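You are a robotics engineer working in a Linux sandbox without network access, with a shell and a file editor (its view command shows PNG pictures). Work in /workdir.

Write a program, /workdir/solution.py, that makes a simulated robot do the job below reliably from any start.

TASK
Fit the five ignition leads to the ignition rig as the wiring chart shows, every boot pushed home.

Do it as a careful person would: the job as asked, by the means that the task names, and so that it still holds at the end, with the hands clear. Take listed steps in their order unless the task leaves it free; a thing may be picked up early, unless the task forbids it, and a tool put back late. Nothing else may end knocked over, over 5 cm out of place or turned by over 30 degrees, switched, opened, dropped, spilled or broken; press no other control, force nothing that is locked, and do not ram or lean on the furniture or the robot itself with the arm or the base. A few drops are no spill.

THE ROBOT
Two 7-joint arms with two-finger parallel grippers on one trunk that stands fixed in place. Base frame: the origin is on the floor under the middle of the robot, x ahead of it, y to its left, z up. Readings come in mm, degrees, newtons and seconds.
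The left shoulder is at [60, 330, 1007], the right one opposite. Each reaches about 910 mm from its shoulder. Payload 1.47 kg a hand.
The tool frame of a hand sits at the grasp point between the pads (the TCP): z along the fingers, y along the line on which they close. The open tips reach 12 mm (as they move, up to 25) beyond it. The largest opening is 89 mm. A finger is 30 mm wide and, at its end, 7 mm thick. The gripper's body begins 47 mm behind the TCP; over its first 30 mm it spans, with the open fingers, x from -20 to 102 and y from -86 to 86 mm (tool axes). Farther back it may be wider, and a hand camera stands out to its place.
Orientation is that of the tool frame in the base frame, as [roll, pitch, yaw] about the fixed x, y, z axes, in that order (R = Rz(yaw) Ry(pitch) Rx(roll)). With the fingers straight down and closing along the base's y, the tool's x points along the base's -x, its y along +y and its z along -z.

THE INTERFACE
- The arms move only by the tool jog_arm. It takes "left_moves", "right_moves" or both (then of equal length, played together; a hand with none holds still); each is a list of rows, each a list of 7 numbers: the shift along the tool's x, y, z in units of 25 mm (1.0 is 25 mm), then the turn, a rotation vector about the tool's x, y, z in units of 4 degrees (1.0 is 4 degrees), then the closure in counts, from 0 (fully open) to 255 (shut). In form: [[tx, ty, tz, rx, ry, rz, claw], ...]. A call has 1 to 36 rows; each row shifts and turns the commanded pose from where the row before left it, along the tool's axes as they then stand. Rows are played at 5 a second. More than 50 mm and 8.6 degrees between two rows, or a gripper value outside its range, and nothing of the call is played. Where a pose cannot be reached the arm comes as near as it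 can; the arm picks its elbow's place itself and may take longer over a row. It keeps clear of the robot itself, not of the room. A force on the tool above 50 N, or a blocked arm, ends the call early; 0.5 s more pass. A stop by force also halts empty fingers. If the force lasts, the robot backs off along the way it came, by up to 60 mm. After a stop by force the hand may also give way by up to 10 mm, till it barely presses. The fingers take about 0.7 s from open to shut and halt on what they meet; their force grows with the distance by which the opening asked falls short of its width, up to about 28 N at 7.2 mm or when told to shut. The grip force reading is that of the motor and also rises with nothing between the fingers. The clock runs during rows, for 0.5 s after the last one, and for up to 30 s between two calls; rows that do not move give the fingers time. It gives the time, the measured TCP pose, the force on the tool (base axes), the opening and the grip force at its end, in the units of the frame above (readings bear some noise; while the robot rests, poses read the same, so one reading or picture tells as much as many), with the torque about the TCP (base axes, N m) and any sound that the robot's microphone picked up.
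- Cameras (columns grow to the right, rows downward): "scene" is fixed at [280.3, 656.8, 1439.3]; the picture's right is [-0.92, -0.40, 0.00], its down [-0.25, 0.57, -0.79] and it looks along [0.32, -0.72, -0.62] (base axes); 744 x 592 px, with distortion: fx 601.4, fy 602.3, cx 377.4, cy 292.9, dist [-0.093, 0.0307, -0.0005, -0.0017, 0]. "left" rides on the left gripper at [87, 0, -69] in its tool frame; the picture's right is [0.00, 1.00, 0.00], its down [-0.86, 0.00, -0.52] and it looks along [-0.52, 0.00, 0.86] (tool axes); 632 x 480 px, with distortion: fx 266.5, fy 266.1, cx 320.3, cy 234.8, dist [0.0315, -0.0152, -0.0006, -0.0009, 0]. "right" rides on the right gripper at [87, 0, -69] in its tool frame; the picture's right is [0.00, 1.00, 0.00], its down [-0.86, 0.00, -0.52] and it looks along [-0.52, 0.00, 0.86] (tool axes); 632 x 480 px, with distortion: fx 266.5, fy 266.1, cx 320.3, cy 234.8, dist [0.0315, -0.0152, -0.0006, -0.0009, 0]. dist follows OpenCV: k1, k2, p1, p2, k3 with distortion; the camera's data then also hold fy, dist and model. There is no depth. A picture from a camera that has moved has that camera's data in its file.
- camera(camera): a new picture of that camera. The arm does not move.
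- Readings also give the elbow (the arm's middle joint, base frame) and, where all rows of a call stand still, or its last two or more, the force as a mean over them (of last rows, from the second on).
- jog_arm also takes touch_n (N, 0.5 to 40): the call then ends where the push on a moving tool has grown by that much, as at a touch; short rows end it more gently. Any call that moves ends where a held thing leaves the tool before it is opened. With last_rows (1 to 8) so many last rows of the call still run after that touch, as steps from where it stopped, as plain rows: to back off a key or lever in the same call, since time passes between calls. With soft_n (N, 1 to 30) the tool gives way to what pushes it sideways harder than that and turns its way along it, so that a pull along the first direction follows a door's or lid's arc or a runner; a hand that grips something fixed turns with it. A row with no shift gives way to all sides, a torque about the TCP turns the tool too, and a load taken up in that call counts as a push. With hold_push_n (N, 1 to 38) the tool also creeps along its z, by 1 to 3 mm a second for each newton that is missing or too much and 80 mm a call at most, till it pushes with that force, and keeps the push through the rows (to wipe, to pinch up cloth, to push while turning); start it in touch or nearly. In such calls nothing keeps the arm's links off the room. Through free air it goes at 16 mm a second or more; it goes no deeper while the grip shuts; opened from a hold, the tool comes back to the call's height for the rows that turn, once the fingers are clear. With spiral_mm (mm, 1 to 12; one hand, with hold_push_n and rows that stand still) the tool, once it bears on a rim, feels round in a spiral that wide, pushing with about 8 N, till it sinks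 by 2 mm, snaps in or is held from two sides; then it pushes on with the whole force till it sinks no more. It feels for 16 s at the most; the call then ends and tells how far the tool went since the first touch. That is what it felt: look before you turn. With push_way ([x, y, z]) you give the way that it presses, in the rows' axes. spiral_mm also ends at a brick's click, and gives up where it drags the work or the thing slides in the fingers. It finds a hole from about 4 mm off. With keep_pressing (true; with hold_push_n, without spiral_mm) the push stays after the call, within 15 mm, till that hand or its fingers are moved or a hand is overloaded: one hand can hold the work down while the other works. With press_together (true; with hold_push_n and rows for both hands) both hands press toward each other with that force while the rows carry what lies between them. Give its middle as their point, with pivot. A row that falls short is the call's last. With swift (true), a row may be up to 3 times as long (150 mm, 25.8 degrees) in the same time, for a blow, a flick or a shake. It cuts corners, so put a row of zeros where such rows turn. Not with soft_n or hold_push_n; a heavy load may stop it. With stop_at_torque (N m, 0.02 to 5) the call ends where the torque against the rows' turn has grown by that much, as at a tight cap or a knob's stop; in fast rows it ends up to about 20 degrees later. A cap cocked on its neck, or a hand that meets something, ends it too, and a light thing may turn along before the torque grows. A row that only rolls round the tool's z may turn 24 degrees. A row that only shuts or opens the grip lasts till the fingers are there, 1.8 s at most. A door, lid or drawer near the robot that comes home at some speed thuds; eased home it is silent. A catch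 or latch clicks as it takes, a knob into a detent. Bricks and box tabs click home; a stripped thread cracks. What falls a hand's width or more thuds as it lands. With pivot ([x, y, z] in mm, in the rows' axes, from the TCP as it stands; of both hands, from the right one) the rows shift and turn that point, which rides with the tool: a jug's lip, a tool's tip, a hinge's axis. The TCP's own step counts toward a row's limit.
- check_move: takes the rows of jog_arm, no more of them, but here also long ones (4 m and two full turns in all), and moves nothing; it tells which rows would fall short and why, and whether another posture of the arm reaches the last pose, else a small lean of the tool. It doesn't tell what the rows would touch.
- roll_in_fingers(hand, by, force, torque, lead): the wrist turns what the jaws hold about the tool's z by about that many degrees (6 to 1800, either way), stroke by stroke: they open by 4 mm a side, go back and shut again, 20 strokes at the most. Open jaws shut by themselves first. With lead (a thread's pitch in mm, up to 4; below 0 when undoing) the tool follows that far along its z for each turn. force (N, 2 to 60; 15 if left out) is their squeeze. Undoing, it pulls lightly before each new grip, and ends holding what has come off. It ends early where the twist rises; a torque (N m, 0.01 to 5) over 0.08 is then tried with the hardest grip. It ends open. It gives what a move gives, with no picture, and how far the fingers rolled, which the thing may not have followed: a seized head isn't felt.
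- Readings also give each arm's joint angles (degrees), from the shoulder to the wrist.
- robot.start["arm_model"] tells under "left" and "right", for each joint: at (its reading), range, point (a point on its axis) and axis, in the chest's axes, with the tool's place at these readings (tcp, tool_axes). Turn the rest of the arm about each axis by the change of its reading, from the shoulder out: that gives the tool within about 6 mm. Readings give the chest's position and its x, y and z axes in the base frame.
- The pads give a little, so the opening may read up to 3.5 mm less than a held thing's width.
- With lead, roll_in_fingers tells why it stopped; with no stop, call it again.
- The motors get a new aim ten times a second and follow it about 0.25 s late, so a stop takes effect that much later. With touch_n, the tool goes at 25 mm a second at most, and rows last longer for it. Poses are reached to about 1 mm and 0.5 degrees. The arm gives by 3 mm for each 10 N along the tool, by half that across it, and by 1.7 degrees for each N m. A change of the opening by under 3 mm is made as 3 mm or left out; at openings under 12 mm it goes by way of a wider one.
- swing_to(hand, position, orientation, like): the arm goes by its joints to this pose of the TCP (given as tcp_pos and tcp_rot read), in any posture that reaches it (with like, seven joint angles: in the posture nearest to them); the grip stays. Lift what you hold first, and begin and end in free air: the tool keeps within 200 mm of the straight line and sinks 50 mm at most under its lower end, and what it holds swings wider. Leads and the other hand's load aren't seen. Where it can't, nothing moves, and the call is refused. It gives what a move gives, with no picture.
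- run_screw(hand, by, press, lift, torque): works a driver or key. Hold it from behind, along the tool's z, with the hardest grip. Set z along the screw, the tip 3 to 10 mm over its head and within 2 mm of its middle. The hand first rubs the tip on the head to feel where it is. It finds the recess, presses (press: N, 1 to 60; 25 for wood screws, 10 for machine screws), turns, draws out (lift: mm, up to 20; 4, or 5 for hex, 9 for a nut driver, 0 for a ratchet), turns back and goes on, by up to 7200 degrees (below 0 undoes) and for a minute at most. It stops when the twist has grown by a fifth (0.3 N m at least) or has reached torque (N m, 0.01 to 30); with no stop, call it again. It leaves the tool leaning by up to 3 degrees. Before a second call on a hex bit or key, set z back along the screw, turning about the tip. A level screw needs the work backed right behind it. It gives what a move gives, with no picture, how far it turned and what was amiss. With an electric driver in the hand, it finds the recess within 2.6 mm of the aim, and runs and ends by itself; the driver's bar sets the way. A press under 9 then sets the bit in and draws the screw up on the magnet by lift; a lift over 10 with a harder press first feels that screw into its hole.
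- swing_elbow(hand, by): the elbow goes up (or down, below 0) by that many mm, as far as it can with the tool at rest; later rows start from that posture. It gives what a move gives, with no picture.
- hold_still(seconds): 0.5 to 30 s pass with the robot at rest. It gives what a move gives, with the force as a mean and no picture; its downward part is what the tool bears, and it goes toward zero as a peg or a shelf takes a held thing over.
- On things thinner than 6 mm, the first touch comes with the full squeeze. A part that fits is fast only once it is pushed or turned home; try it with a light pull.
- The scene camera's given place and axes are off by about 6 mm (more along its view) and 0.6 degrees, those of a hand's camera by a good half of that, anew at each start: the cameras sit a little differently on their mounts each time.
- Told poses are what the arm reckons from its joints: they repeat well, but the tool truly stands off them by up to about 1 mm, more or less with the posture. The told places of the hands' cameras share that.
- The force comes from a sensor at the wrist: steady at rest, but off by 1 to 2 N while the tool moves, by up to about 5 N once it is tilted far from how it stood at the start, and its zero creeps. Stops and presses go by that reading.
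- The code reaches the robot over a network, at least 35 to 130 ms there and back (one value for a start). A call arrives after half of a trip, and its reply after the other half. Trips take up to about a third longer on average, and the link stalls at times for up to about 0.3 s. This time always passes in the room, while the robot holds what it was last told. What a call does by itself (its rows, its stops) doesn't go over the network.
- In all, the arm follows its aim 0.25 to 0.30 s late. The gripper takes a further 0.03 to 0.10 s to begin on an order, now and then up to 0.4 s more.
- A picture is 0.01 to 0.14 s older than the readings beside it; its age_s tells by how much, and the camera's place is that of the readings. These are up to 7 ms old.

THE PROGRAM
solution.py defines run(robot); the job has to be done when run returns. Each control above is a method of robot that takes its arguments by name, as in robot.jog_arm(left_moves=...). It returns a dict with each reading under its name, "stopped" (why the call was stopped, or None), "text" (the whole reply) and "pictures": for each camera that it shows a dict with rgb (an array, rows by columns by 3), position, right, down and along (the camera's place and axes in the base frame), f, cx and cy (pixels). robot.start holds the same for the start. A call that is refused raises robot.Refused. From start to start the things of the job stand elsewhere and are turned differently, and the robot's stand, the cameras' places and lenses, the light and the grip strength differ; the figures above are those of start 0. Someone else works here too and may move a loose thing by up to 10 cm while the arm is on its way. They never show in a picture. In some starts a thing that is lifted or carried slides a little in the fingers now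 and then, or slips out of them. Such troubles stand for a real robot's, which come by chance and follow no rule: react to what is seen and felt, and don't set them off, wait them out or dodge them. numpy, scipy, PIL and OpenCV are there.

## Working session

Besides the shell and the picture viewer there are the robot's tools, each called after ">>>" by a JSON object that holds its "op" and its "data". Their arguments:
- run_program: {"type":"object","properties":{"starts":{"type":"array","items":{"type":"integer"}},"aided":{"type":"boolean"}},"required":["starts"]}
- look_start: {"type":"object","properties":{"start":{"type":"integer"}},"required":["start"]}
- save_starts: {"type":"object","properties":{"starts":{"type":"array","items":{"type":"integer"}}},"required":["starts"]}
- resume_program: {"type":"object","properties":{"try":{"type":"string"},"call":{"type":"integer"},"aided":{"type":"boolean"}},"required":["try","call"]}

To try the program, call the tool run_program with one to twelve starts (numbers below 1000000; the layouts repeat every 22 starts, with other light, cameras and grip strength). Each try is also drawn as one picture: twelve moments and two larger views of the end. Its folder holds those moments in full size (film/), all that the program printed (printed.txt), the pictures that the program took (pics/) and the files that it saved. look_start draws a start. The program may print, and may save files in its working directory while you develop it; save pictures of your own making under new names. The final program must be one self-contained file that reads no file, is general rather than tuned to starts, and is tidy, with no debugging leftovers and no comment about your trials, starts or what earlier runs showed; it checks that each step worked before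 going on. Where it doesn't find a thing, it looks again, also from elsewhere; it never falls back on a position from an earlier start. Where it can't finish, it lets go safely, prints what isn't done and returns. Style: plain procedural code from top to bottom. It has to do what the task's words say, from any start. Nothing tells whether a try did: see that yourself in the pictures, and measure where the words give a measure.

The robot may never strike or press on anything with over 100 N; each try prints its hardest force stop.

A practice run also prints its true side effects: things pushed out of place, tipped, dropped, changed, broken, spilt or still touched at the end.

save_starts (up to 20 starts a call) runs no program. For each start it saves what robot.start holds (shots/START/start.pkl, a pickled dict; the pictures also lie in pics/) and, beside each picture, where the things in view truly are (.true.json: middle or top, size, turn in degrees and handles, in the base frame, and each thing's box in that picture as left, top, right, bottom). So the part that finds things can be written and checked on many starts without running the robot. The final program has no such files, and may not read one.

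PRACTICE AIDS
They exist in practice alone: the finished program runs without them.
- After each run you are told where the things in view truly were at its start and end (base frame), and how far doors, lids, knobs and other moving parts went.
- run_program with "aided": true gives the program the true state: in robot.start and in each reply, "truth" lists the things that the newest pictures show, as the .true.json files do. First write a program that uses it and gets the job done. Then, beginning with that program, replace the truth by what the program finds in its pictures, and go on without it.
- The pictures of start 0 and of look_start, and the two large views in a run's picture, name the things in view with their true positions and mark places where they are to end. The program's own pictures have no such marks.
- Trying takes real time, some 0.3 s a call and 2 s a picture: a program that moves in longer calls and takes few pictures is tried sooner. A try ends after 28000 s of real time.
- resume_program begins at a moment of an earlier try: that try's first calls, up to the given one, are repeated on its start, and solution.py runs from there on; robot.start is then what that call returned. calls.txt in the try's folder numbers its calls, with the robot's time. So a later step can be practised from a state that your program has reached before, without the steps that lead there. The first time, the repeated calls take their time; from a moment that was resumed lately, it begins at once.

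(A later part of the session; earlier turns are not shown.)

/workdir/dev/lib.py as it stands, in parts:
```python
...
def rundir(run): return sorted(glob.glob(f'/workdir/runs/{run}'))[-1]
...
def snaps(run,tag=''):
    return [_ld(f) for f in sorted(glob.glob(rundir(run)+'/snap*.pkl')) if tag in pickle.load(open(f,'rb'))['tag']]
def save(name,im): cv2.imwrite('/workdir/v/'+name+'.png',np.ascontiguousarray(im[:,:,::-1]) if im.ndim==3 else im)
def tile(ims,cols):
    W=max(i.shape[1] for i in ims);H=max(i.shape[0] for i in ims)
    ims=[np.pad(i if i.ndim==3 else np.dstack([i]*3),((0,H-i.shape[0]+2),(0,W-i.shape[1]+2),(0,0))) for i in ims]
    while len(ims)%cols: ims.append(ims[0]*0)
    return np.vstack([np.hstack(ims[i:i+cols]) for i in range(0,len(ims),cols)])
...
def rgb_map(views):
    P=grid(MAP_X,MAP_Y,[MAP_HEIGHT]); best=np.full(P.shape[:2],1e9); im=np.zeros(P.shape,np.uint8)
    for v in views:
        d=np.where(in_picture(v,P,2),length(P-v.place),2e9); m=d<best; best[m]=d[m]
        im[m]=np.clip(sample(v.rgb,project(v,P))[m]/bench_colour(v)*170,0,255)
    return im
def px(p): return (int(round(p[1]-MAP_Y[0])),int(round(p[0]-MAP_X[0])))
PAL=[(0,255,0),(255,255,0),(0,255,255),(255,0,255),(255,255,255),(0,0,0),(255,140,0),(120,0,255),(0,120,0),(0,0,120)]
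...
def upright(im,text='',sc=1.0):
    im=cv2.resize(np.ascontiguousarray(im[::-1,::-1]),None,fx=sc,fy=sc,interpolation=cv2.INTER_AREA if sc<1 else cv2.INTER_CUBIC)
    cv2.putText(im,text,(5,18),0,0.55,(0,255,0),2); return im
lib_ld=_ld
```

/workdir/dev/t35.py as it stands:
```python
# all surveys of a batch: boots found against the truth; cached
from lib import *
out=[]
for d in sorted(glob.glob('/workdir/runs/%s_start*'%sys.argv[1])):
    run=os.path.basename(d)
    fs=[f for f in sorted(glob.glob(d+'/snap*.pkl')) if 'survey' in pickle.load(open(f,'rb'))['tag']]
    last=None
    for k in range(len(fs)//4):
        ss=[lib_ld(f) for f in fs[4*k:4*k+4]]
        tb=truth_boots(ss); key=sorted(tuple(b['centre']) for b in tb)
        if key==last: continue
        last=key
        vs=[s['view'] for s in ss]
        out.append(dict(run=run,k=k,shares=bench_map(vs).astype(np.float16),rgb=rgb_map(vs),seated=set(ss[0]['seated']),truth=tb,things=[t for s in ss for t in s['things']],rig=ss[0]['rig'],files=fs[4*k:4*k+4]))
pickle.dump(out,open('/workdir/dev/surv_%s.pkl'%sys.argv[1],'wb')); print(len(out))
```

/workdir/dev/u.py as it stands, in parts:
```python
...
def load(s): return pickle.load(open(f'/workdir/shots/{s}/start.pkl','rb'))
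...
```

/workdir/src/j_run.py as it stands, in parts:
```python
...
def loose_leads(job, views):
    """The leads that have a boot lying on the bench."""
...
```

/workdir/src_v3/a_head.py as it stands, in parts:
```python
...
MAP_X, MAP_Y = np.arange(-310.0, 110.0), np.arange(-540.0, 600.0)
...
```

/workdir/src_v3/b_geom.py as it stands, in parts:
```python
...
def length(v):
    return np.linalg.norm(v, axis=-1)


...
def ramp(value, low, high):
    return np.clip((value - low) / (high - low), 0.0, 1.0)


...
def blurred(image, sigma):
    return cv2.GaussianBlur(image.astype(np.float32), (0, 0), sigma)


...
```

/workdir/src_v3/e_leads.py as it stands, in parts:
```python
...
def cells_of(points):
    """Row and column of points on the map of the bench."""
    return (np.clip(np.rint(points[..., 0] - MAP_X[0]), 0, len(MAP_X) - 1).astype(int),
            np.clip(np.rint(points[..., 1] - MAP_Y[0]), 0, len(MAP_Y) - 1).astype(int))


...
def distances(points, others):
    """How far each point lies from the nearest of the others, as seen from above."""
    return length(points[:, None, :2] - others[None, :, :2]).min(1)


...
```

View /workdir/v/m1.png

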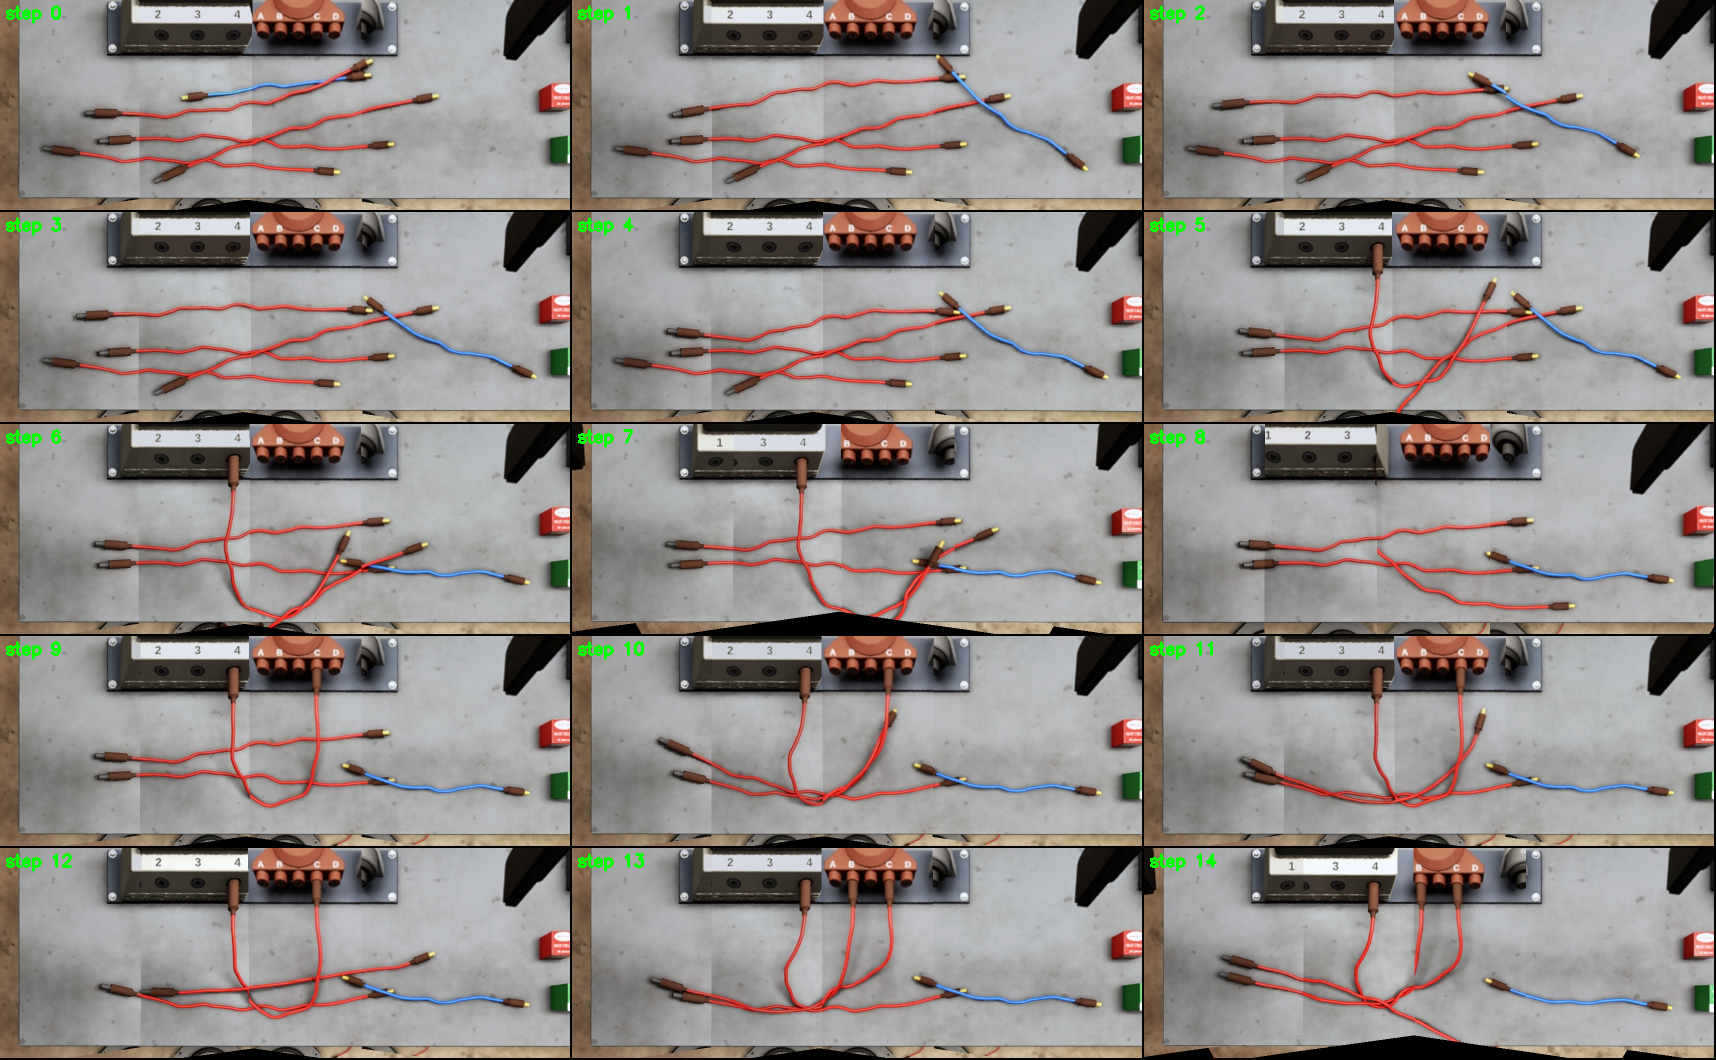

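```bash
cd /workdir && awk '/^STEP red 4 C 0 t 336/,/^STEP red 4 C 1 t 457/' runs/019_start84/log.txt | cut -c1-230 | sed -E 's/ J \[[^]]*\]//g' | head -120
```

```text
STEP red 4 C 0 t 336.2
   LEAD red bur 21 ('l', [-240.0, 262.0], 114) ('r', [-86.0, -256.0], -78)
   LEAD red bur 0 ('l', [-132.0, 376.0], 84) ('r', [-90.0, -152.0], -90)
   LEAD red bur 13 ('l', [-172.0, 368.0], 96) ('r', [-180.0, -166.0], -84)
   LEAD red bur 1 ('l', [-192.0, 482.0], 84) ('r', [-234.0, -58.0], -96)
   LEAD blue bur 1 ('l', [-64.0, -152.0], 48) ('r', [-214.0, -452.0], -114)
   CHOICE 5.5 fit_red [-240.  262.]
   CHOICE 6.4 hoist [-132.  376.]
   CHOICE 5.6 hoist [ -90. -152.]
   CHOICE 3.9 shift_lead 2.7 [-132.  376.] [-100.  430.]
   CHOICE 3.2 shift_lead 3.7 [-117.9 -215.1] [-154.3 -216.8]
   CHOICE 5.7 fit_red [-172.  368.]
   CHOICE 2.6 fit_red [-192.  482.]
  #154 352.1 aim_at_boot L [-128.6  453.6   84.2] [84.  -7.9 25.9] F [0.  0.7 0.7] w 88.7  
  #155 pic 43 left ['aim_at_boot', 'pick']
  #156 356.3 hover L [-194.   470.2   28. ] [83.9 -0.   0.2] F [0.3 0.7 0.5] w 88.7  
  #157 pic 44 left ['hover', 'aim_at_boot']
   TRUTH quality 0.84 9.0 est [-191.5  479.7  -49.6] 82.5 -0.8 err(along,across,z) [ 0.   0.3 -0.1] yaw -8.0 tilt 90
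   GRASP left 9.0 along -11.0 turn 0.0 lean 0.0 roll 0.0 depth 6.5
  #158 360.7 close_on L [-192.7  469.1   -3.4] [82.6 -0.1  0.1] F [0.4 0.4 0.5] w 24.8  
  #159 363.7 close_on L [-192.7  469.1  -32. ] [82.6 -0.1  0.1] F [0.4 0.3 0.4] w 24.8  
  #160 364.9 set_opening L [-192.6  469.2  -31.9] [82.6 -0.1  0.1] F [0.4 0.3 0.5] w 11.6  
  #161 368.9 aim_at_boot R [-166.9  -42.8   82.4] [-95.9  -7.8 -26.1] F [0.1 0.1 0.6] w 88.7  
  #162 pic 45 right ['aim_at_boot', 'pick']
  #163 372.4 hover R [-233.3  -48.2   27.1] [-96.1  -0.    0.1] F [-0.4  0.   0.4] w 88.7  
  #164 pic 46 right ['hover', 'aim_at_boot']
   TRUTH quality 0.78 8.0 est [-233.6  -57.6  -52.1] -94.9 -3.3 err(along,across,z) [ 1.3  0.3 -1.5] yaw -4.0 tilt 90
   GRASP right 8.0 along -10.0 turn 0.0 lean 0.0 roll 0.0 depth 6.5
  #165 376.8 close_on R [-232.   -48.    -4.6] [-95.  -0.   0.] F [-0.  -0.1  0.2] w 22.8  
  #166 380.0 close_on R [-233.5  -47.5  -32. ] [-95.  -0.   0.] F [-0.1 -0.1  0.7] w 22.8 row 12 (right hand): the force on the tool changed by as much as was asked; the 
  #167 380.8 close_on R [-233.4  -47.7  -31.2] [-95.   -0.    0.1] F [ 0.1 -0.2  0.5] w 22.8  
  #168 382.0 set_opening R [-233.5  -47.7  -31.3] [-95.  -0.   0.] F [ 0.1 -0.1  0.5] w 15.0  
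  #169 383.6 fit_red L [-193.3  467.1  -11.4] [82.6 -0.   0.1] F [0.1 0.9 0.3] w 11.2 R [-232.7  -45.6  -11. ] [-95.   -0.    0.1] F [-0.1 -0.7  0.2] w 15.0  
  #170 386.3 goes_taut L [-191.9  476.8  -11.8] [82.6 -0.1  0.1] F [-0.1 -2.2  0. ] w 11.2 row 11 (left hand): the force on the tool changed by as much as was asked; the  
   TAUT 462.2 470.0 True
  #171 388.3 fit_red L [-192.4  446.6   63.1] [82.6 -0.   0.1] F [0.5 0.7 0.5] w 11.2 R [-232.7  -14.4   62.9] [-95.  -0.   0.] F [-0.3 -0.3 -0.1] w 15.0  
  #172 392.1 fit_red R [-79.4 -29.7  64.8] [ 0.1 -0.1  0.1] F [ 0.2 -0.2 -0.5] w 15.0 L [-132.9  302.6   62.5] [45.1 -0.1 -0.1] F [0.3 0.3 0.3] w 11.6  
  #173 393.5 line_up R [-44.1 -30.   63.8] [0.1 0.2 0. ] F [0.  0.3 0. ] w 15.6  
  #174 396.6 line_up R [-43.1 -29.8  18.6] [0.1 0.2 0. ] F [ 0.3 -0.2  0.6] w 15.6  
  #175 pic 47 right ['line_up', 'insert']
   INHAND [ -0.3   4.  -29.5] 10.4
   HELD before right assumed [-9.9  0.  18.9] 0.0 true-assumed [ 1.6  0.2 -1.8] yaw 155.0 tilt 122
  #176 398.3 insert R [-37.  -30.5  19.5] [-0.4 -0.3  0.1] F [-0.1 -0.2  0.5] w 15.6  
  #177 400.7 push_home R [-28.3 -29.8  19.1] [-0.4 -0.3  0.1] F [-0.5  0.2  0.4] w 15.6  
      push 4.0 [-0.4  0.4 -0.1]
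  #178 401.5 push_home R [-27.5 -29.9  19.3] [-0.4 -0.4  0.1] F [-4.3 -0.5  1.8] w 15.6  
      push 4.7 [-4.2 -0.3  1.3]
  #179 402.3 push_home R [-27.5 -29.8  19.2] [-0.4 -0.4 -0.1] F [-9.4 -1.2  2.6] w 15.6  
      push 4.7 [-9.3 -1.   2.1]
  #180 403.1 push_home R [-27.  -29.9  18.6] [-0.3 -0.7 -0.1] F [-10.   -0.5  -0.2] w 15.3  
      push 5.1 [-9.9 -0.3 -0.7]
  #181 403.9 push_home R [-20.1 -30.6  22.2] [-0.3  0.3  0.2] F [-3.2 -0.7  2.6] w 15.3  
      push 12.4 [-3.1 -0.5  2.1]
  #182 404.7 push_home R [-19.9 -30.6  22.5] [-0.3 -0.4  0.4] F [-5.8 -0.1  3.3] w 15.3  
      push 12.3 [-5.7  0.1  2.8]
  #183 405.5 push_home R [-19.7 -30.4  22.7] [-0.6 -0.6 -0.2] F [-8.6  0.7  2.8] w 15.3  
      push 12.5 [-8.5  0.9  2.3]
  #184 406.4 push_home R [-19.  -30.3  23.3] [-0.4 -0.8  0.2] F [-12.3  -1.3   3.3] w 15.3  
      push 13.1 [-12.2  -1.1   2.8]
  #185 407.2 push_home R [-19.  -30.3  23.2] [-0.4 -0.4  0.3] F [-12.4  -0.3   0.8] w 15.3  
      push 13.2 [-12.3  -0.1   0.3]
  #186 408.0 push_home R [-18.9 -30.2  23.3] [-0.3 -0.5 -0.3] F [-15.3  -0.3  -0.5] w 15.3  
      push 13.3 [-15.2  -0.1  -1. ]
  #187 408.9 push_home R [-18.9 -30.2  23.5] [-0.2 -0.7  0.1] F [-19.6  -1.6   0. ] w 15.3  
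      push 13.2 [-19.5  -1.4  -0.5]
  #188 409.7 push_home R [-18.8 -29.8  23.6] [-0.6 -0.9 -0.1] F [-23.4  -1.4  -0.2] w 15.3  
      push 13.3 [-23.3  -1.2  -0.7]
  #189 410.5 push_home R [-18.9 -29.8  23.6] [-0.4 -0.7  0.1] F [-28.7  -1.2   0.7] w 15.3  
      push 13.2 [-28.6  -1.    0.2]
  #190 411.3 push_home R [-18.9 -29.9  23.5] [-0.1 -0.4  0.1] F [-31.1  -0.2   0.4] w 15.3  
      push 13.3 [-31.    0.   -0.1]
  #191 412.1 push_home R [-18.9 -29.9  23.4] [-0.5 -0.6 -0. ] F [-34.8  -0.9  -1.3] w 15.3  
      push 13.3 [-34.7  -0.7  -1.8]
  #192 412.9 push_home R [-18.9 -30.   23.4] [-0.4 -0.7  0.1] F [-36.   -0.1  -0.8] w 15.3  
      push 13.2 [-35.9   0.1  -1.3]
  #193 413.7 push_home R [-18.9 -30.   23.4] [-0.5 -0.5  0.4] F [-37.1  -0.2  -1.4] w 15.3  
      push 13.3 [-37.    0.   -1.9]
  #194 414.5 push_home R [-18.9 -29.9  23.3] [ 0.  -0.2  0.1] F [-41.1   0.1   0.7] w 15.3  
      push 13.4 [-41.    0.3   0.2]
  #195 415.3 push_home R [-18.8 -29.7  23.3] [-0.6 -0.5 -0.1] F [-41.6   0.4  -0.1] w 15.3  
      push 13.4 [-41.5   0.6  -0.6]
  #196 416.1 push_home R [-18.8 -29.8  23.2] [-0.1 -0.3  0.1] F [-42.2   1.2   1. ] w 15.3  
      push 13.5 [-42.1   1.4   0.5]
  #197 416.9 push_home R [-20.2 -29.7  22. ] [-0.5  3.4  0.5] F [-4.1  0.   0.7] w 15.3  
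      unloaded [-4.   0.2  0.2]
   INSERT C 0.0 0.0 [-0.3  0.3  3.1] [-4.1  0.   0.7]
  #198 418.5 set_opening R [-20.2 -29.8  22.1] [-0.5  3.3  0.5] F [ 0.3 -0.6  0.5] w 20.1  
  #199 419.9 withdraw R [-19.1 -30.3  51.4] [-0.5  3.4  0.5] F [ 0.2 -0.   0.6] w 20.1  
  #200 422.6 withdraw R [-125.3 -240.5  189.2] [-8.2 -8.   0.2] F [-0.  -0.1  0.5] w 88.7  
  #201 425.1 line_up L [-55.4 144.5  63.3] [-0.4  0.1  0.2] F [0.  0.6 0.3] w 11.6  
  #202 428.4 line_up L [-54.1 145.5  16.9] [ 0.2 -0.1 -0.3] F [0.2 0.6 0.6] w 16.3  
  #203 pic 48 left ['line_up', 'insert']
   INHAND [ 1.1 -0.1  0.4] 0.3
   HELD before left assumed [-9.5 -0.  17.3] 0.3788913923154729 true-assumed [-1.  -0.1  0.1] yaw -90.0 tilt 90
  #204 430.3 insert L [-47.9 144.4  18.8] [0.1 0.5 0.1] F [0.1 0.6 0.6] w 16.3  
  #205 432.7 push_home L [-37.8 144.8  17.8] [0.2 0.2 0.1] F [-1.3  1.5 -1.3] w 16.3  
      push 4.8 [-1.4  0.9 -1.9]
  #206 433.5 push_home L [-36.3 145.4  17.5] [-0.2  0.6  0.1] F [-2.5  2.3 -0.1] w 16.3  
      push 6.4 [-2.6  1.7 -0.7]
  #207 434.3 push_home L [-34.1 144.8  17.6] [0.4 0.5 0.1] F [-3.2  2.   1.2] w 16.3  
      push 8.6 [-3.3  1.4  0.6]
  #208 435.1 push_home L [-32.6 145.   17.8] [-0.2  0.4  0.2] F [-3.   1.1  0.6] w 16.3  
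      push 10.0 [-3.1  0.5  0. ]
  #209 436.0 push_home L [-30.2 144.8  17.5] [0.2 0.7 0. ] F [-2.8  1.   0.3] w 16.3  
      push 12.5 [-2.9  0.4 -0.3]
  #210 436.8 push_home L [-29.5 145.1  17.6] [0.1 0.6 0. ] F [-6.2  1.4  2.6] w 16.3  
      push 13.2 [-6.3  0.8  2. ]
  #211 437.6 push_home L [-28.9 145.   17.8] [-0.1  0.2  0.1] F [-7.5  2.   1.9] w 16.3  
      push 13.7 [-7.6  1.4  1.3]
  #212 438.4 push_home L [-28.3 145.   17.7] [0.2 0.4 0.5] F [-10.    1.8   2.8] w 16.3  
      push 14.3 [-10.1   1.2   2.2]
  #213 439.2 push_home L [-27.5 145.2  17.7] [-0.2  0.2 -0.1] F [-12.3   2.    2.6] w 16.3  
      push 15.1 [-12.4   1.4   2. ]
  #214 440.0 push_home L [-25.5 145.   17.6] [-0.2  0.5  0.1] F [-9.2 -0.9 -0.6] w 16.3  
      push 17.2 [-9.3 -1.5 -1.2]
  #215 440.8 push_home L [-23.8 145.   17.9] [0.3 0.2 0. ] F [-9.6 -0.6 -0.7] w 16.3  ['heard: snap']
      push 18.8 [-9.7 -1.2 -1.3]
  #216 441.6 push_home L [-23.8 144.8  17.6] [0.7 0.7 0. ] F [-2.5  1.5 -1.1] w 16.3  
      unloaded [-2.6  0.9 -1.7]
   INSERT 4 0.0 0.0 [-0.7 -0.2  0.4] [-2.5  1.5 -1.1]
```

```bash
cd /workdir && cat runs/01[789]_start*/log.txt | grep INHAND | python -c "
import sys,re,numpy as np
R=np.array([[float(x) for x in re.sub(r'[\[\]]',' ',l.split('INHAND')[1]).split()] for l in sys.stdin])
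print(len(R)); np.set_printoptions(precision=1,suppress=True); print(R[np.argsort(-R[:,3])[:10]]); print(R[np.argsort(-abs(R[:,2]))[:14]])
"; for f in runs/01[6789]_start*/log.txt; do awk -v f=$f '/heard: snap/{s=1} /GRASP/{} /INSERT/{n++; if(!s) print f,"no snap",$0; s=0} END{}' $f; done; cat runs/01[6789]_start*/log.txt | grep -c INSERT
cd dev && python - <<'EOF'
from lib import *
run='019_start84'
fs=[f for f in sorted(glob.glob(rundir(run)+'/snap*.pkl')) if 'survey' in pickle.load(open(f,'rb'))['tag']]
ss=[lib_ld(f) for f in fs[16:20]]; vs=[s['view'] for s in ss]
job=SimpleNamespace(rig=ss[0]['rig'],seated=set(),failures=[])
leads=loose_leads(job,vs)
im=rgb_map(vs); im2=im.copy()
for l,c in zip(leads,PAL):
    for p in l.path: cv2.circle(im2,px(p),1,c,-1)
sh=(np.dstack([job.shares[...,4]]*3)*255).astype(np.uint8)
cut=lambda a:upright(a[20:180,540+60:540+330],'',4.0)
save('m1',tile([cut(im),cut(im2),cut(sh)],1))
EOF
```

```text
94
[[ 26.8 -33.2  16.4 629.9]
 [ -0.3   4.  -29.5  10.4]
 [  1.1  -1.2   2.7   2.6]
 [ -2.2  -1.5   7.2   2.1]
 [ -0.7  -1.2   6.2   2. ]
 [ -1.6  -1.3   6.9   1.8]
 [ -1.2  -1.2   6.6   1.6]
 [ -0.6  -1.    5.6   1.5]
 [  1.5  -0.6   0.4   1.2]
 [ -0.6  -1.    3.    1. ]]
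[[ -0.3   4.  -29.5  10.4]
 [ 26.8 -33.2  16.4 629.9]
 [ -0.9  -1.1  -9.2   0.8]
 [ -0.7  -1.1  -8.9   0.8]
 [ -2.2  -1.5   7.2   2.1]
 [ -1.6  -1.3   6.9   1.8]
 [ -1.2  -0.9   6.6   0.8]
 [ -1.2  -1.2   6.6   1.6]
 [ -0.7  -1.2   6.2   2. ]
 [ -0.6  -1.    5.6   1.5]
 [ -0.8  -0.8   5.4   0.6]
 [ -0.7  -0.8   5.4   0.8]
 [  0.4  -0.2  -4.5   0.1]
 [ -0.7  -0.3   4.5   0.1]]
runs/019_start84/log.txt no snap    INSERT C 0.0 0.0 [-0.3  0.3  3.1] [-4.1  0.   0.7]
188
```

View /workdir/v/m1.png

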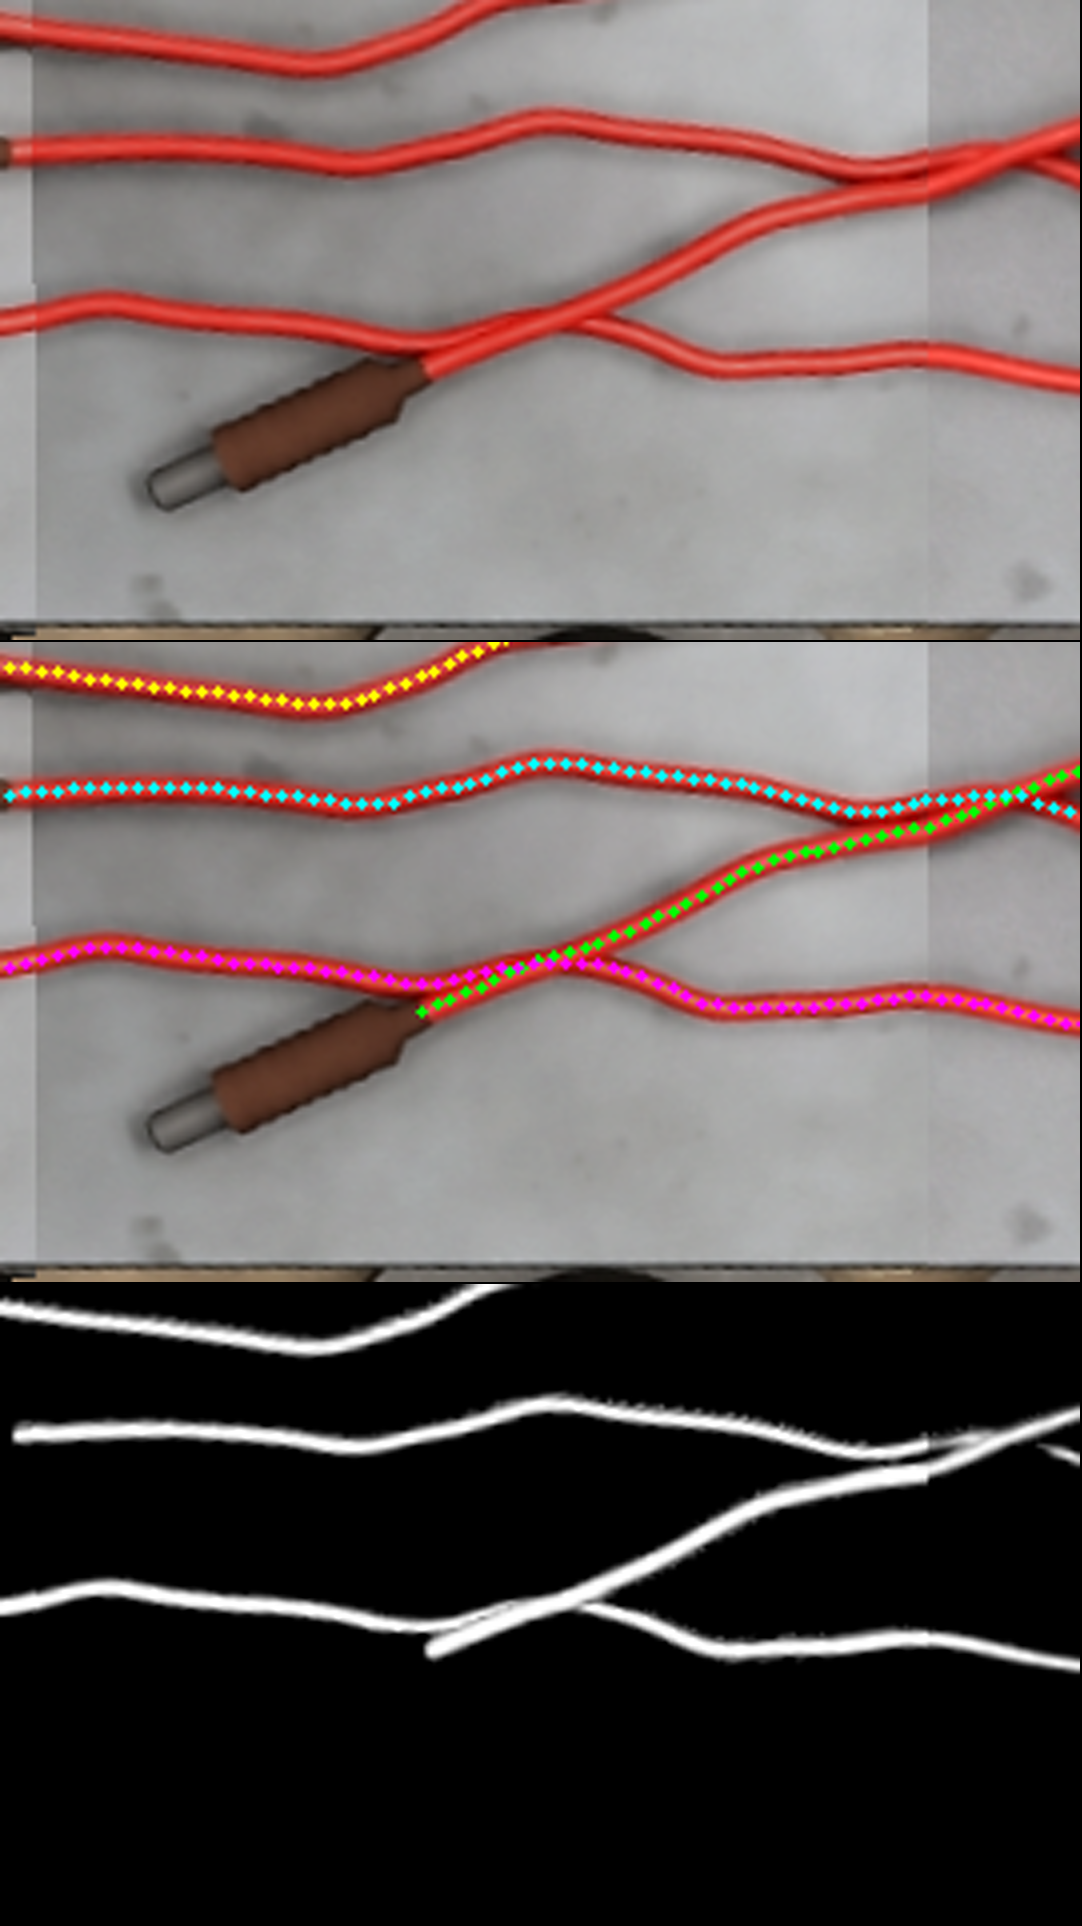

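```bash
cd /workdir/dev && (python t35.py 018 & python t35.py 019; wait) && cat > t44.py <<'EOF'
# collect red-red crossings
from lib import *
import lib
out=[]; seen=set()
for name in sys.argv[2:]:
  for i,r in enumerate(pickle.load(open('/workdir/dev/surv_%s.pkl'%name,'rb'))):
    if i%2!=int(sys.argv[1]) or len(r['seated'])>4: continue
    job=SimpleNamespace(rig=r['rig'],seated=r['seated'],failures=[])
    lib.bench_map=lambda v: r['shares'].astype(np.float32)
    leads=[l for l in loose_leads(job,None) if len(l.ends)==2]
    out.append(dict(run=r['run'],k=r['k'],leads=leads,shares=r['shares'],rgb=r['rgb'],seated=r['seated']))
pickle.dump(out,open('/workdir/dev/cross%s.pkl'%sys.argv[1],'wb'))
EOF
(python t44.py 0 016 018 019 & python t44.py 1 016 018 019; wait); ls -la cross*; free -g | head -2; df -h /workdir | tail -1
```

```text
38
42
-rw-r--r-- 1 agent agent 395610472 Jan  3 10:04 cross0.pkl
-rw-r--r-- 1 agent agent 388413740 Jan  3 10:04 cross1.pkl
               total        used        free      shared  buff/cache   available
Mem:               3           0           2           0           1           3
/dev/vda        252G  9.4G   72G  12% /
```

```bash
cd /workdir/dev && cat > t45.py <<'EOF'
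from lib import *
C=[]; seen=[]
for part in (0,1):
  for r in pickle.load(open('cross%d.pkl'%part,'rb')):
    reds=[l for l in r['leads'] if l.colour=='red']
    for a,b in itertools.combinations(reds,2):
        def dense(p): 
            t=np.arange(0,len(p)-1,0.25); return np.stack([np.interp(t,np.arange(len(p)),p[:,i]) for i in range(3)],1)
        A,B=dense(a.path),dense(b.path); d=distances(A,B)
        if d.min()>2: continue
        c=A[d.argmin()]
        if any(s[0]==r['run'] and length(s[1]-c)<25 for s in seen): continue
        seen.append((r['run'],c))
        i,j=cells_of(c); pad=lambda im:np.pad(im,((70,70),(70,70),(0,0)))[i+40:i+100,j+5:j+135]
        C.append(dict(run=r['run'],k=r['k'],c=c,A=a.path,B=b.path,bur=(a.buried,b.buried),rgb=pad(r['rgb']).copy(),shares=r['shares'],full=r['rgb']))
pickle.dump(C,open('crossings.pkl','wb')); print(len(C))
ims=[]
for n,c in enumerate(C):
    im=cv2.resize(c['rgb'],None,fx=3.2,fy=3.2,interpolation=cv2.INTER_CUBIC); i,j=cells_of(c['c'])
    for P,col in ((c['A'],(0,255,0)),):
        for p in P:
            if length(p-c['c'])>42: cv2.circle(im,(int((p[1]-MAP_Y[0]-j+65.5)*3.2),int((p[0]-MAP_X[0]-i+30.5)*3.2)),2,col,-1)
    cv2.putText(im,str(n),(3,16),0,0.6,(255,255,0),2); ims.append(im)
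save('m1',tile(ims[:24],4)); 
if len(ims)>24: save('m2',tile(ims[24:48],4))
EOF
python t45.py; rm cross0.pkl cross1.pkl
```

```text
53
```

View /workdir/v/m1.png

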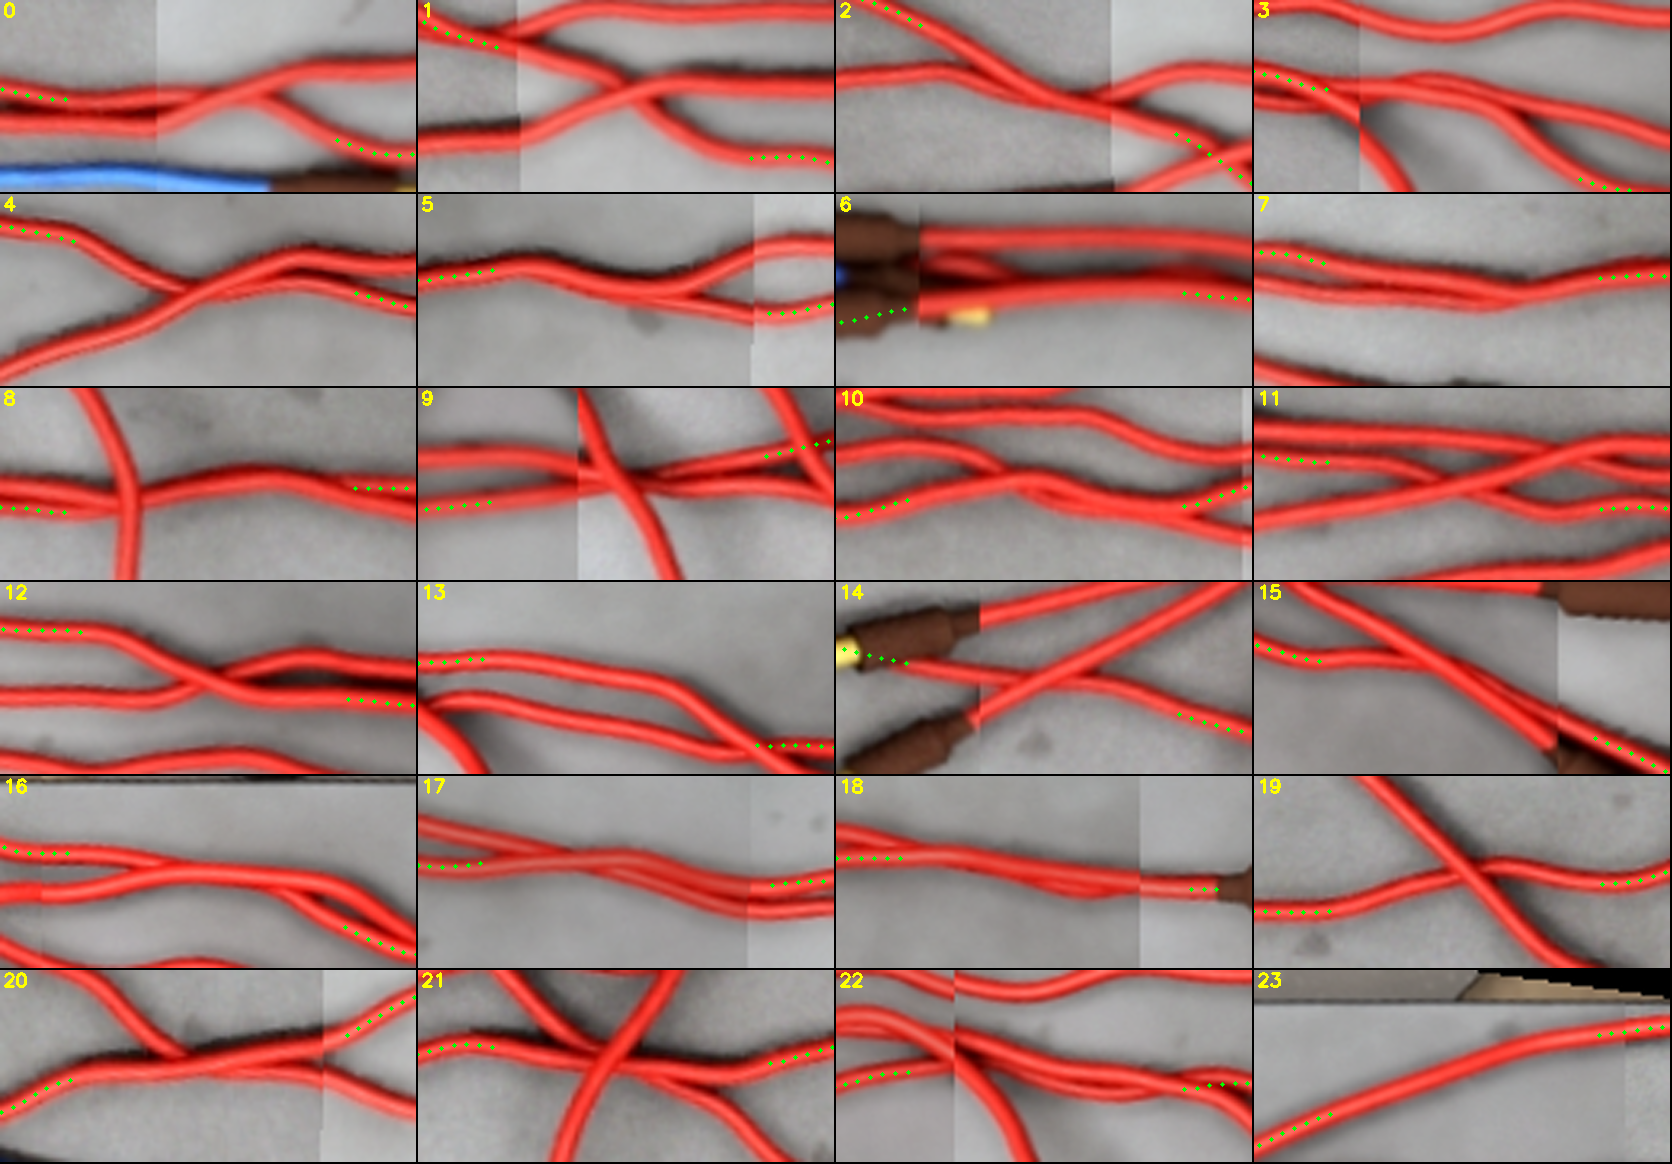

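View /workdir/v/m2.png

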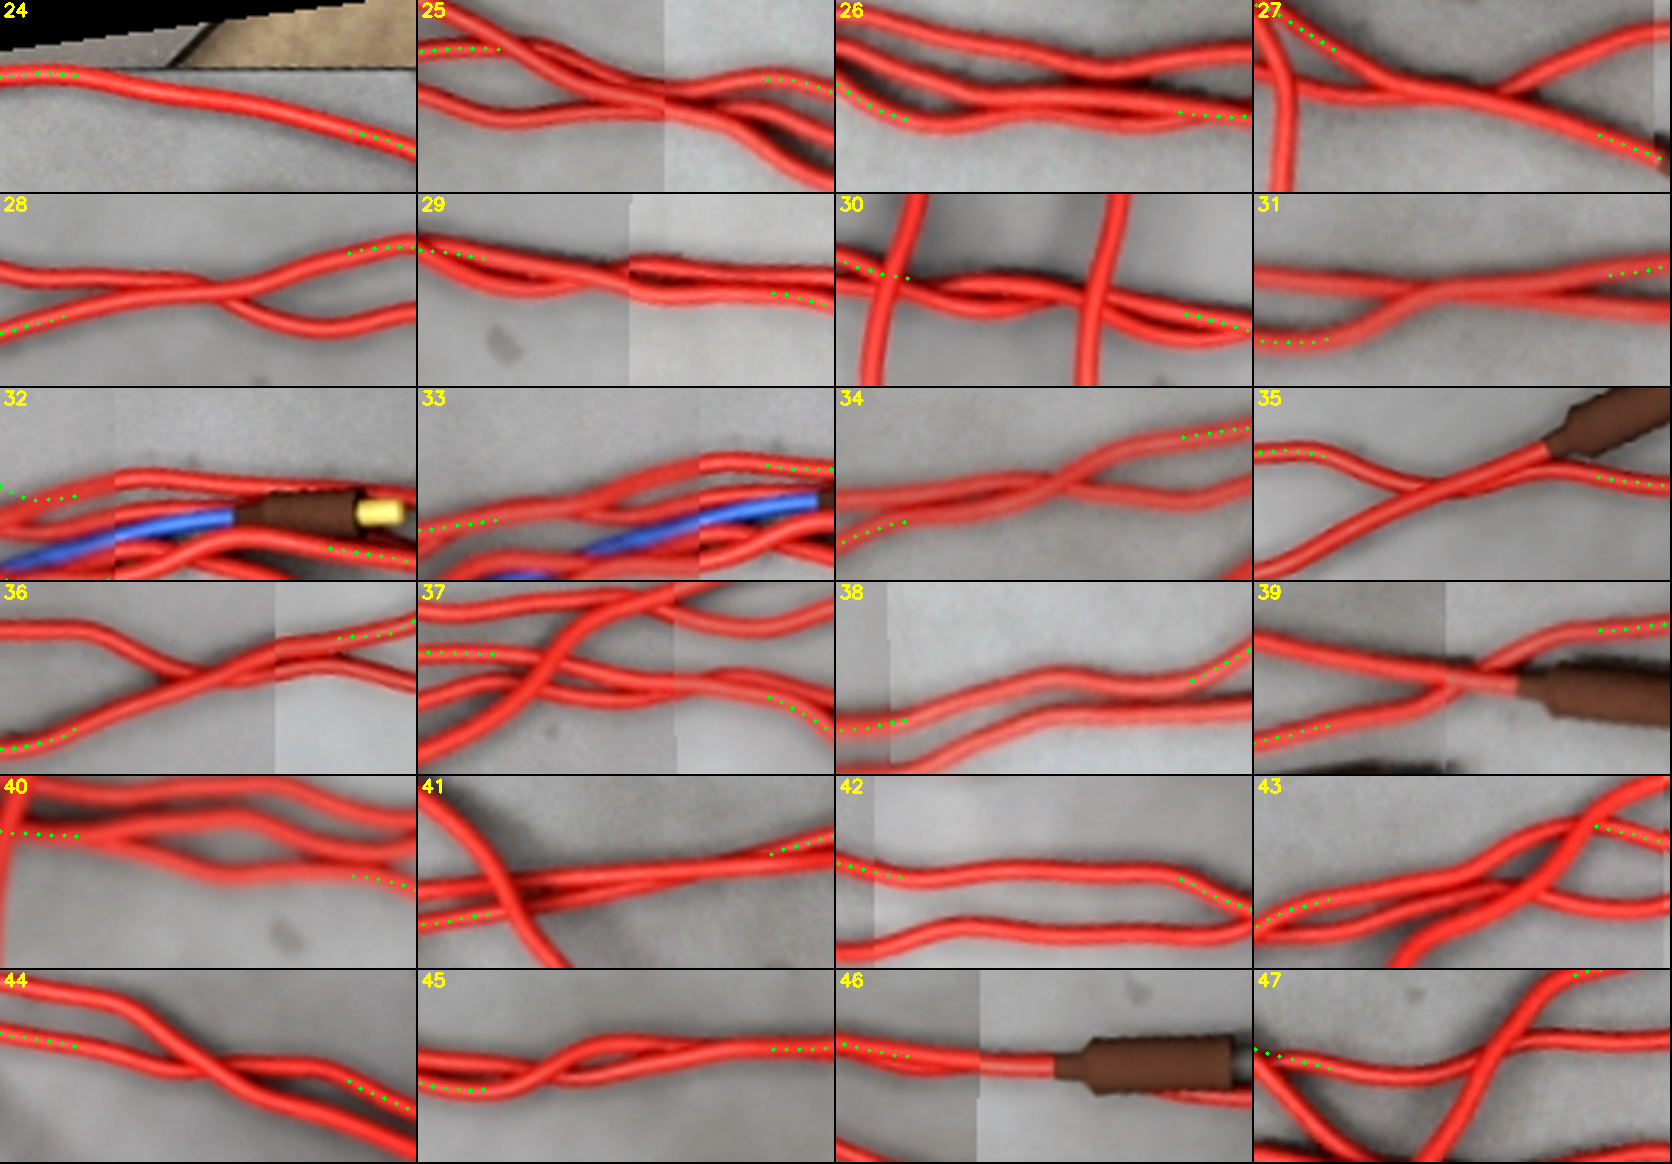

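```bash
cd /workdir/dev && cat > t46.py <<'EOF'
from lib import *
C=pickle.load(open('crossings.pkl','rb'))
lab={0:0,1:0,2:1,3:1,4:0,7:1,10:1,11:0,12:1,14:0,15:0,16:0,17:1,19:0,20:1,21:1,25:0,27:1,28:1,29:1,30:1,31:1,34:1,35:0,36:1,37:1,39:0,44:0}
def dense(p):
    t=np.arange(0,len(p)-1,0.25); return np.stack([np.interp(t,np.arange(len(p)),p[:,i]) for i in range(3)],1)
def old(sh,A,B,c):
    dull=ramp(-sh[...,4][cells_of(A)],-0.85,-0.4); return 4*np.sum(dull*(distances(A,B)<13)*(length(A-c)<45))
def new(sh,A,B,c,sig,near,lo,hi):
    im=blurred(sh[...,4],sig); A=dense(A); v=im[cells_of(A)]
    d=distances(A,dense(B)); usual=np.median(v[d>12]) if (d>12).any() else 1
    return np.sum(ramp(1-v/usual,lo,hi)*(d<near)*(length(A-c)<45))
for n,t in lab.items():
    c=C[n]; sh=c['shares'].astype(np.float32); top,low=(c['A'],c['B']) if t else (c['B'],c['A'])
    print(n,c['run'][-3:],c['k'],'old %5.1f %5.1f'%(old(sh,top,low,c['c']),old(sh,low,top,c['c'])),*['| %5.1f %5.1f'%(new(sh,top,low,c['c'],*p),new(sh,low,top,c['c'],*p)) for p in ((0.7,10,0.1,0.4),(1.2,10,0.1,0.3),(1.8,10,0.05,0.25))])
EOF
python t46.py
```

```text
0 t68 0 old   2.9   3.8 |   5.6  12.4 |   5.0  19.6 |   7.2  26.4
1 t68 2 old   0.0   5.7 |   0.0   8.2 |   0.0   7.6 |   0.0   7.0
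2 t68 2 old   0.3  18.2 |   2.0  26.2 |   2.4  26.7 |   5.7  29.8
3 t68 4 old   2.7  11.2 |   6.3  13.5 |   5.5  10.5 |   4.6  11.5
4 t70 0 old   0.0   8.0 |   0.0  18.4 |   0.2  29.6 |   3.3  38.8
7 t71 1 old   0.2   0.0 |   4.1   0.5 |   4.9   0.1 |   8.9   0.1
10 t72 1 old   0.0   9.4 |   0.0  10.4 |   0.0  11.0 |   0.0  11.0
11 t72 1 old   0.0  11.7 |   0.4  13.2 |   0.2  13.5 |   0.0  14.3
12 t72 1 old   1.1  12.7 |   1.0  15.5 |   1.0  17.1 |   4.4  19.0
14 t72 3 old   0.0  11.2 |   0.0  17.1 |   0.0  17.8 |   0.1  16.6
15 t72 5 old   4.0  23.9 |   2.6  25.5 |   3.4  25.5 |   4.3  25.3
16 t72 5 old   0.0   4.0 |   0.7  15.6 |   0.4  27.2 |   0.3  36.9
17 t74 1 old   0.0   0.0 |   1.1   0.0 |   2.5   0.0 |   4.1   0.0
19 t76 0 old   0.6  10.3 |   0.4  15.2 |   0.3  17.4 |   1.6  18.1
20 t76 0 old   0.5  15.1 |   1.1  16.8 |   0.8  18.0 |   1.0  18.6
21 t76 2 old  12.8  22.0 |   9.8  26.9 |  10.3  27.7 |  10.4  29.2
25 t80 1 old   0.0  10.4 |   2.3  11.8 |   3.4  11.2 |   7.3  11.7
27 t80 5 old   1.3  17.0 |   4.0  21.8 |   5.0  26.3 |   6.8  31.0
28 t81 0 old   0.0   3.6 |   0.0   3.4 |   0.0   0.9 |   0.0   2.1
29 t81 0 old   0.6   0.1 |   4.3   0.7 |   2.3   0.0 |   1.0   0.0
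30 t81 2 old  22.1  16.0 |  28.6  27.9 |  35.8  32.8 |  44.3  37.3
31 t82 0 old   0.0   0.0 |   0.9   0.1 |   1.0   0.0 |   0.9   0.0
34 t82 4 old   0.0   0.0 |   0.0   0.0 |   0.0   0.0 |   0.0   0.0
35 t84 1 old   4.3   1.0 |   2.2   4.2 |   2.3   6.2 |   2.8   7.7
36 t84 1 old   0.7  10.9 |   1.0  16.8 |   0.2  16.9 |   0.3  16.7
37 t68 3 old   0.9  12.9 |   5.2  15.7 |   6.8  17.1 |   9.0  19.0
39 t71 0 old   4.0   4.1 |   1.1   7.8 |   1.5   9.0 |   2.2  11.2
44 t72 4 old   0.5  16.3 |   3.3  19.6 |   3.3  21.0 |   5.7  23.2
```

```bash
cd /workdir/dev && cat >> t46.py <<'EOF'
print()
def new2(im,A,B,c,lo,hi):
    v=im[cells_of(A)]; near=distances(A,B)<13
    return 4*np.sum(ramp(1-v/np.percentile(v,60),lo,hi)*near*(length(A-c)<45))
for n,t in lab.items():
    c=C[n]; sh=c['shares'].astype(np.float32); top,low=(c['A'],c['B']) if t else (c['B'],c['A'])
    rgb=c['full'].astype(np.float32); m=ramp(cv2.erode(sh[...,2],np.ones((3,3))),0.5,0.9)
    lit=(rgb[...,0]+1.0*rgb[...,1])*m
    s2=ramp(lit/np.maximum(cv2.dilate(lit,np.ones((9,9))),40),0.7,0.97)
    ims=[(blurred(sh[...,4],1.2),0.1,0.3),(blurred(sh[...,4],1.2),0.12,0.35),(blurred(s2,1.0),0.1,0.3)]
    print(n,c['run'][-3:],c['k'],*['| %5.1f %5.1f'%(new2(im,top,low,c['c'],lo,hi),new2(im,low,top,c['c'],lo,hi)) for im,lo,hi in ims])
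EOF
python t46.py | tail -28
```

```text
0 t68 0 |   5.3  17.0 |   3.2  11.6 |  10.0  24.2
1 t68 2 |   0.0   6.5 |   0.0   4.9 |   0.0  20.4
2 t68 2 |   1.0  26.1 |   0.3  23.7 |   3.3  37.0
3 t68 4 |   5.8  13.1 |   4.3  11.0 |  22.5  31.2
4 t70 0 |   0.8  33.7 |   0.4  27.4 |   0.9  22.5
7 t71 1 |   1.6   0.1 |   0.7   0.0 |   9.7   3.6
10 t72 1 |   0.0  12.0 |   0.0  11.3 |   0.0  12.0
11 t72 1 |   0.0  14.9 |   0.0  12.9 |   2.0  18.1
12 t72 1 |   8.6  21.6 |   4.6  17.9 |   1.9  16.7
14 t72 3 |   1.4  20.8 |   0.9  16.9 |   2.6  18.1
15 t72 5 |   4.0  30.0 |   4.0  26.8 |   4.0  30.7
16 t72 5 |   0.0  27.5 |   0.0  20.8 |   0.0  15.4
17 t74 1 |   0.4   0.0 |   0.0   0.0 |  25.0  27.2
19 t76 0 |   0.0  17.4 |   0.0  15.5 |   0.0  15.7
20 t76 0 |   0.2  18.9 |   0.0  15.8 |   0.0  15.8
21 t76 2 |  15.3  24.6 |  12.7  21.4 |  17.9  29.3
25 t80 1 |   1.9  11.9 |   0.6  10.2 |   9.0  22.0
27 t80 5 |   6.4  38.5 |   3.8  32.2 |   0.3  19.5
28 t81 0 |   0.0   0.4 |   0.0   0.0 |   1.8  27.9
29 t81 0 |   1.2   0.0 |   0.3   0.0 |   4.6   8.4
30 t81 2 |  35.9  31.9 |  32.3  26.2 |  28.6  29.5
31 t82 0 |   0.0   1.0 |   0.0   0.5 |   0.0   7.5
34 t82 4 |   0.0   0.0 |   0.0   0.0 |   3.9   5.3
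35 t84 1 |   4.0   8.3 |   4.0   5.1 |   8.1  27.3
36 t84 1 |   1.2  18.9 |   0.7  16.5 |   7.9  23.2
37 t68 3 |   5.5  19.3 |   4.1  17.1 |  10.5  24.6
39 t71 0 |   4.0   8.2 |   4.0   6.7 |   4.6  20.2
44 t72 4 |   3.8  26.7 |   2.2  22.4 |   1.5  22.7
```

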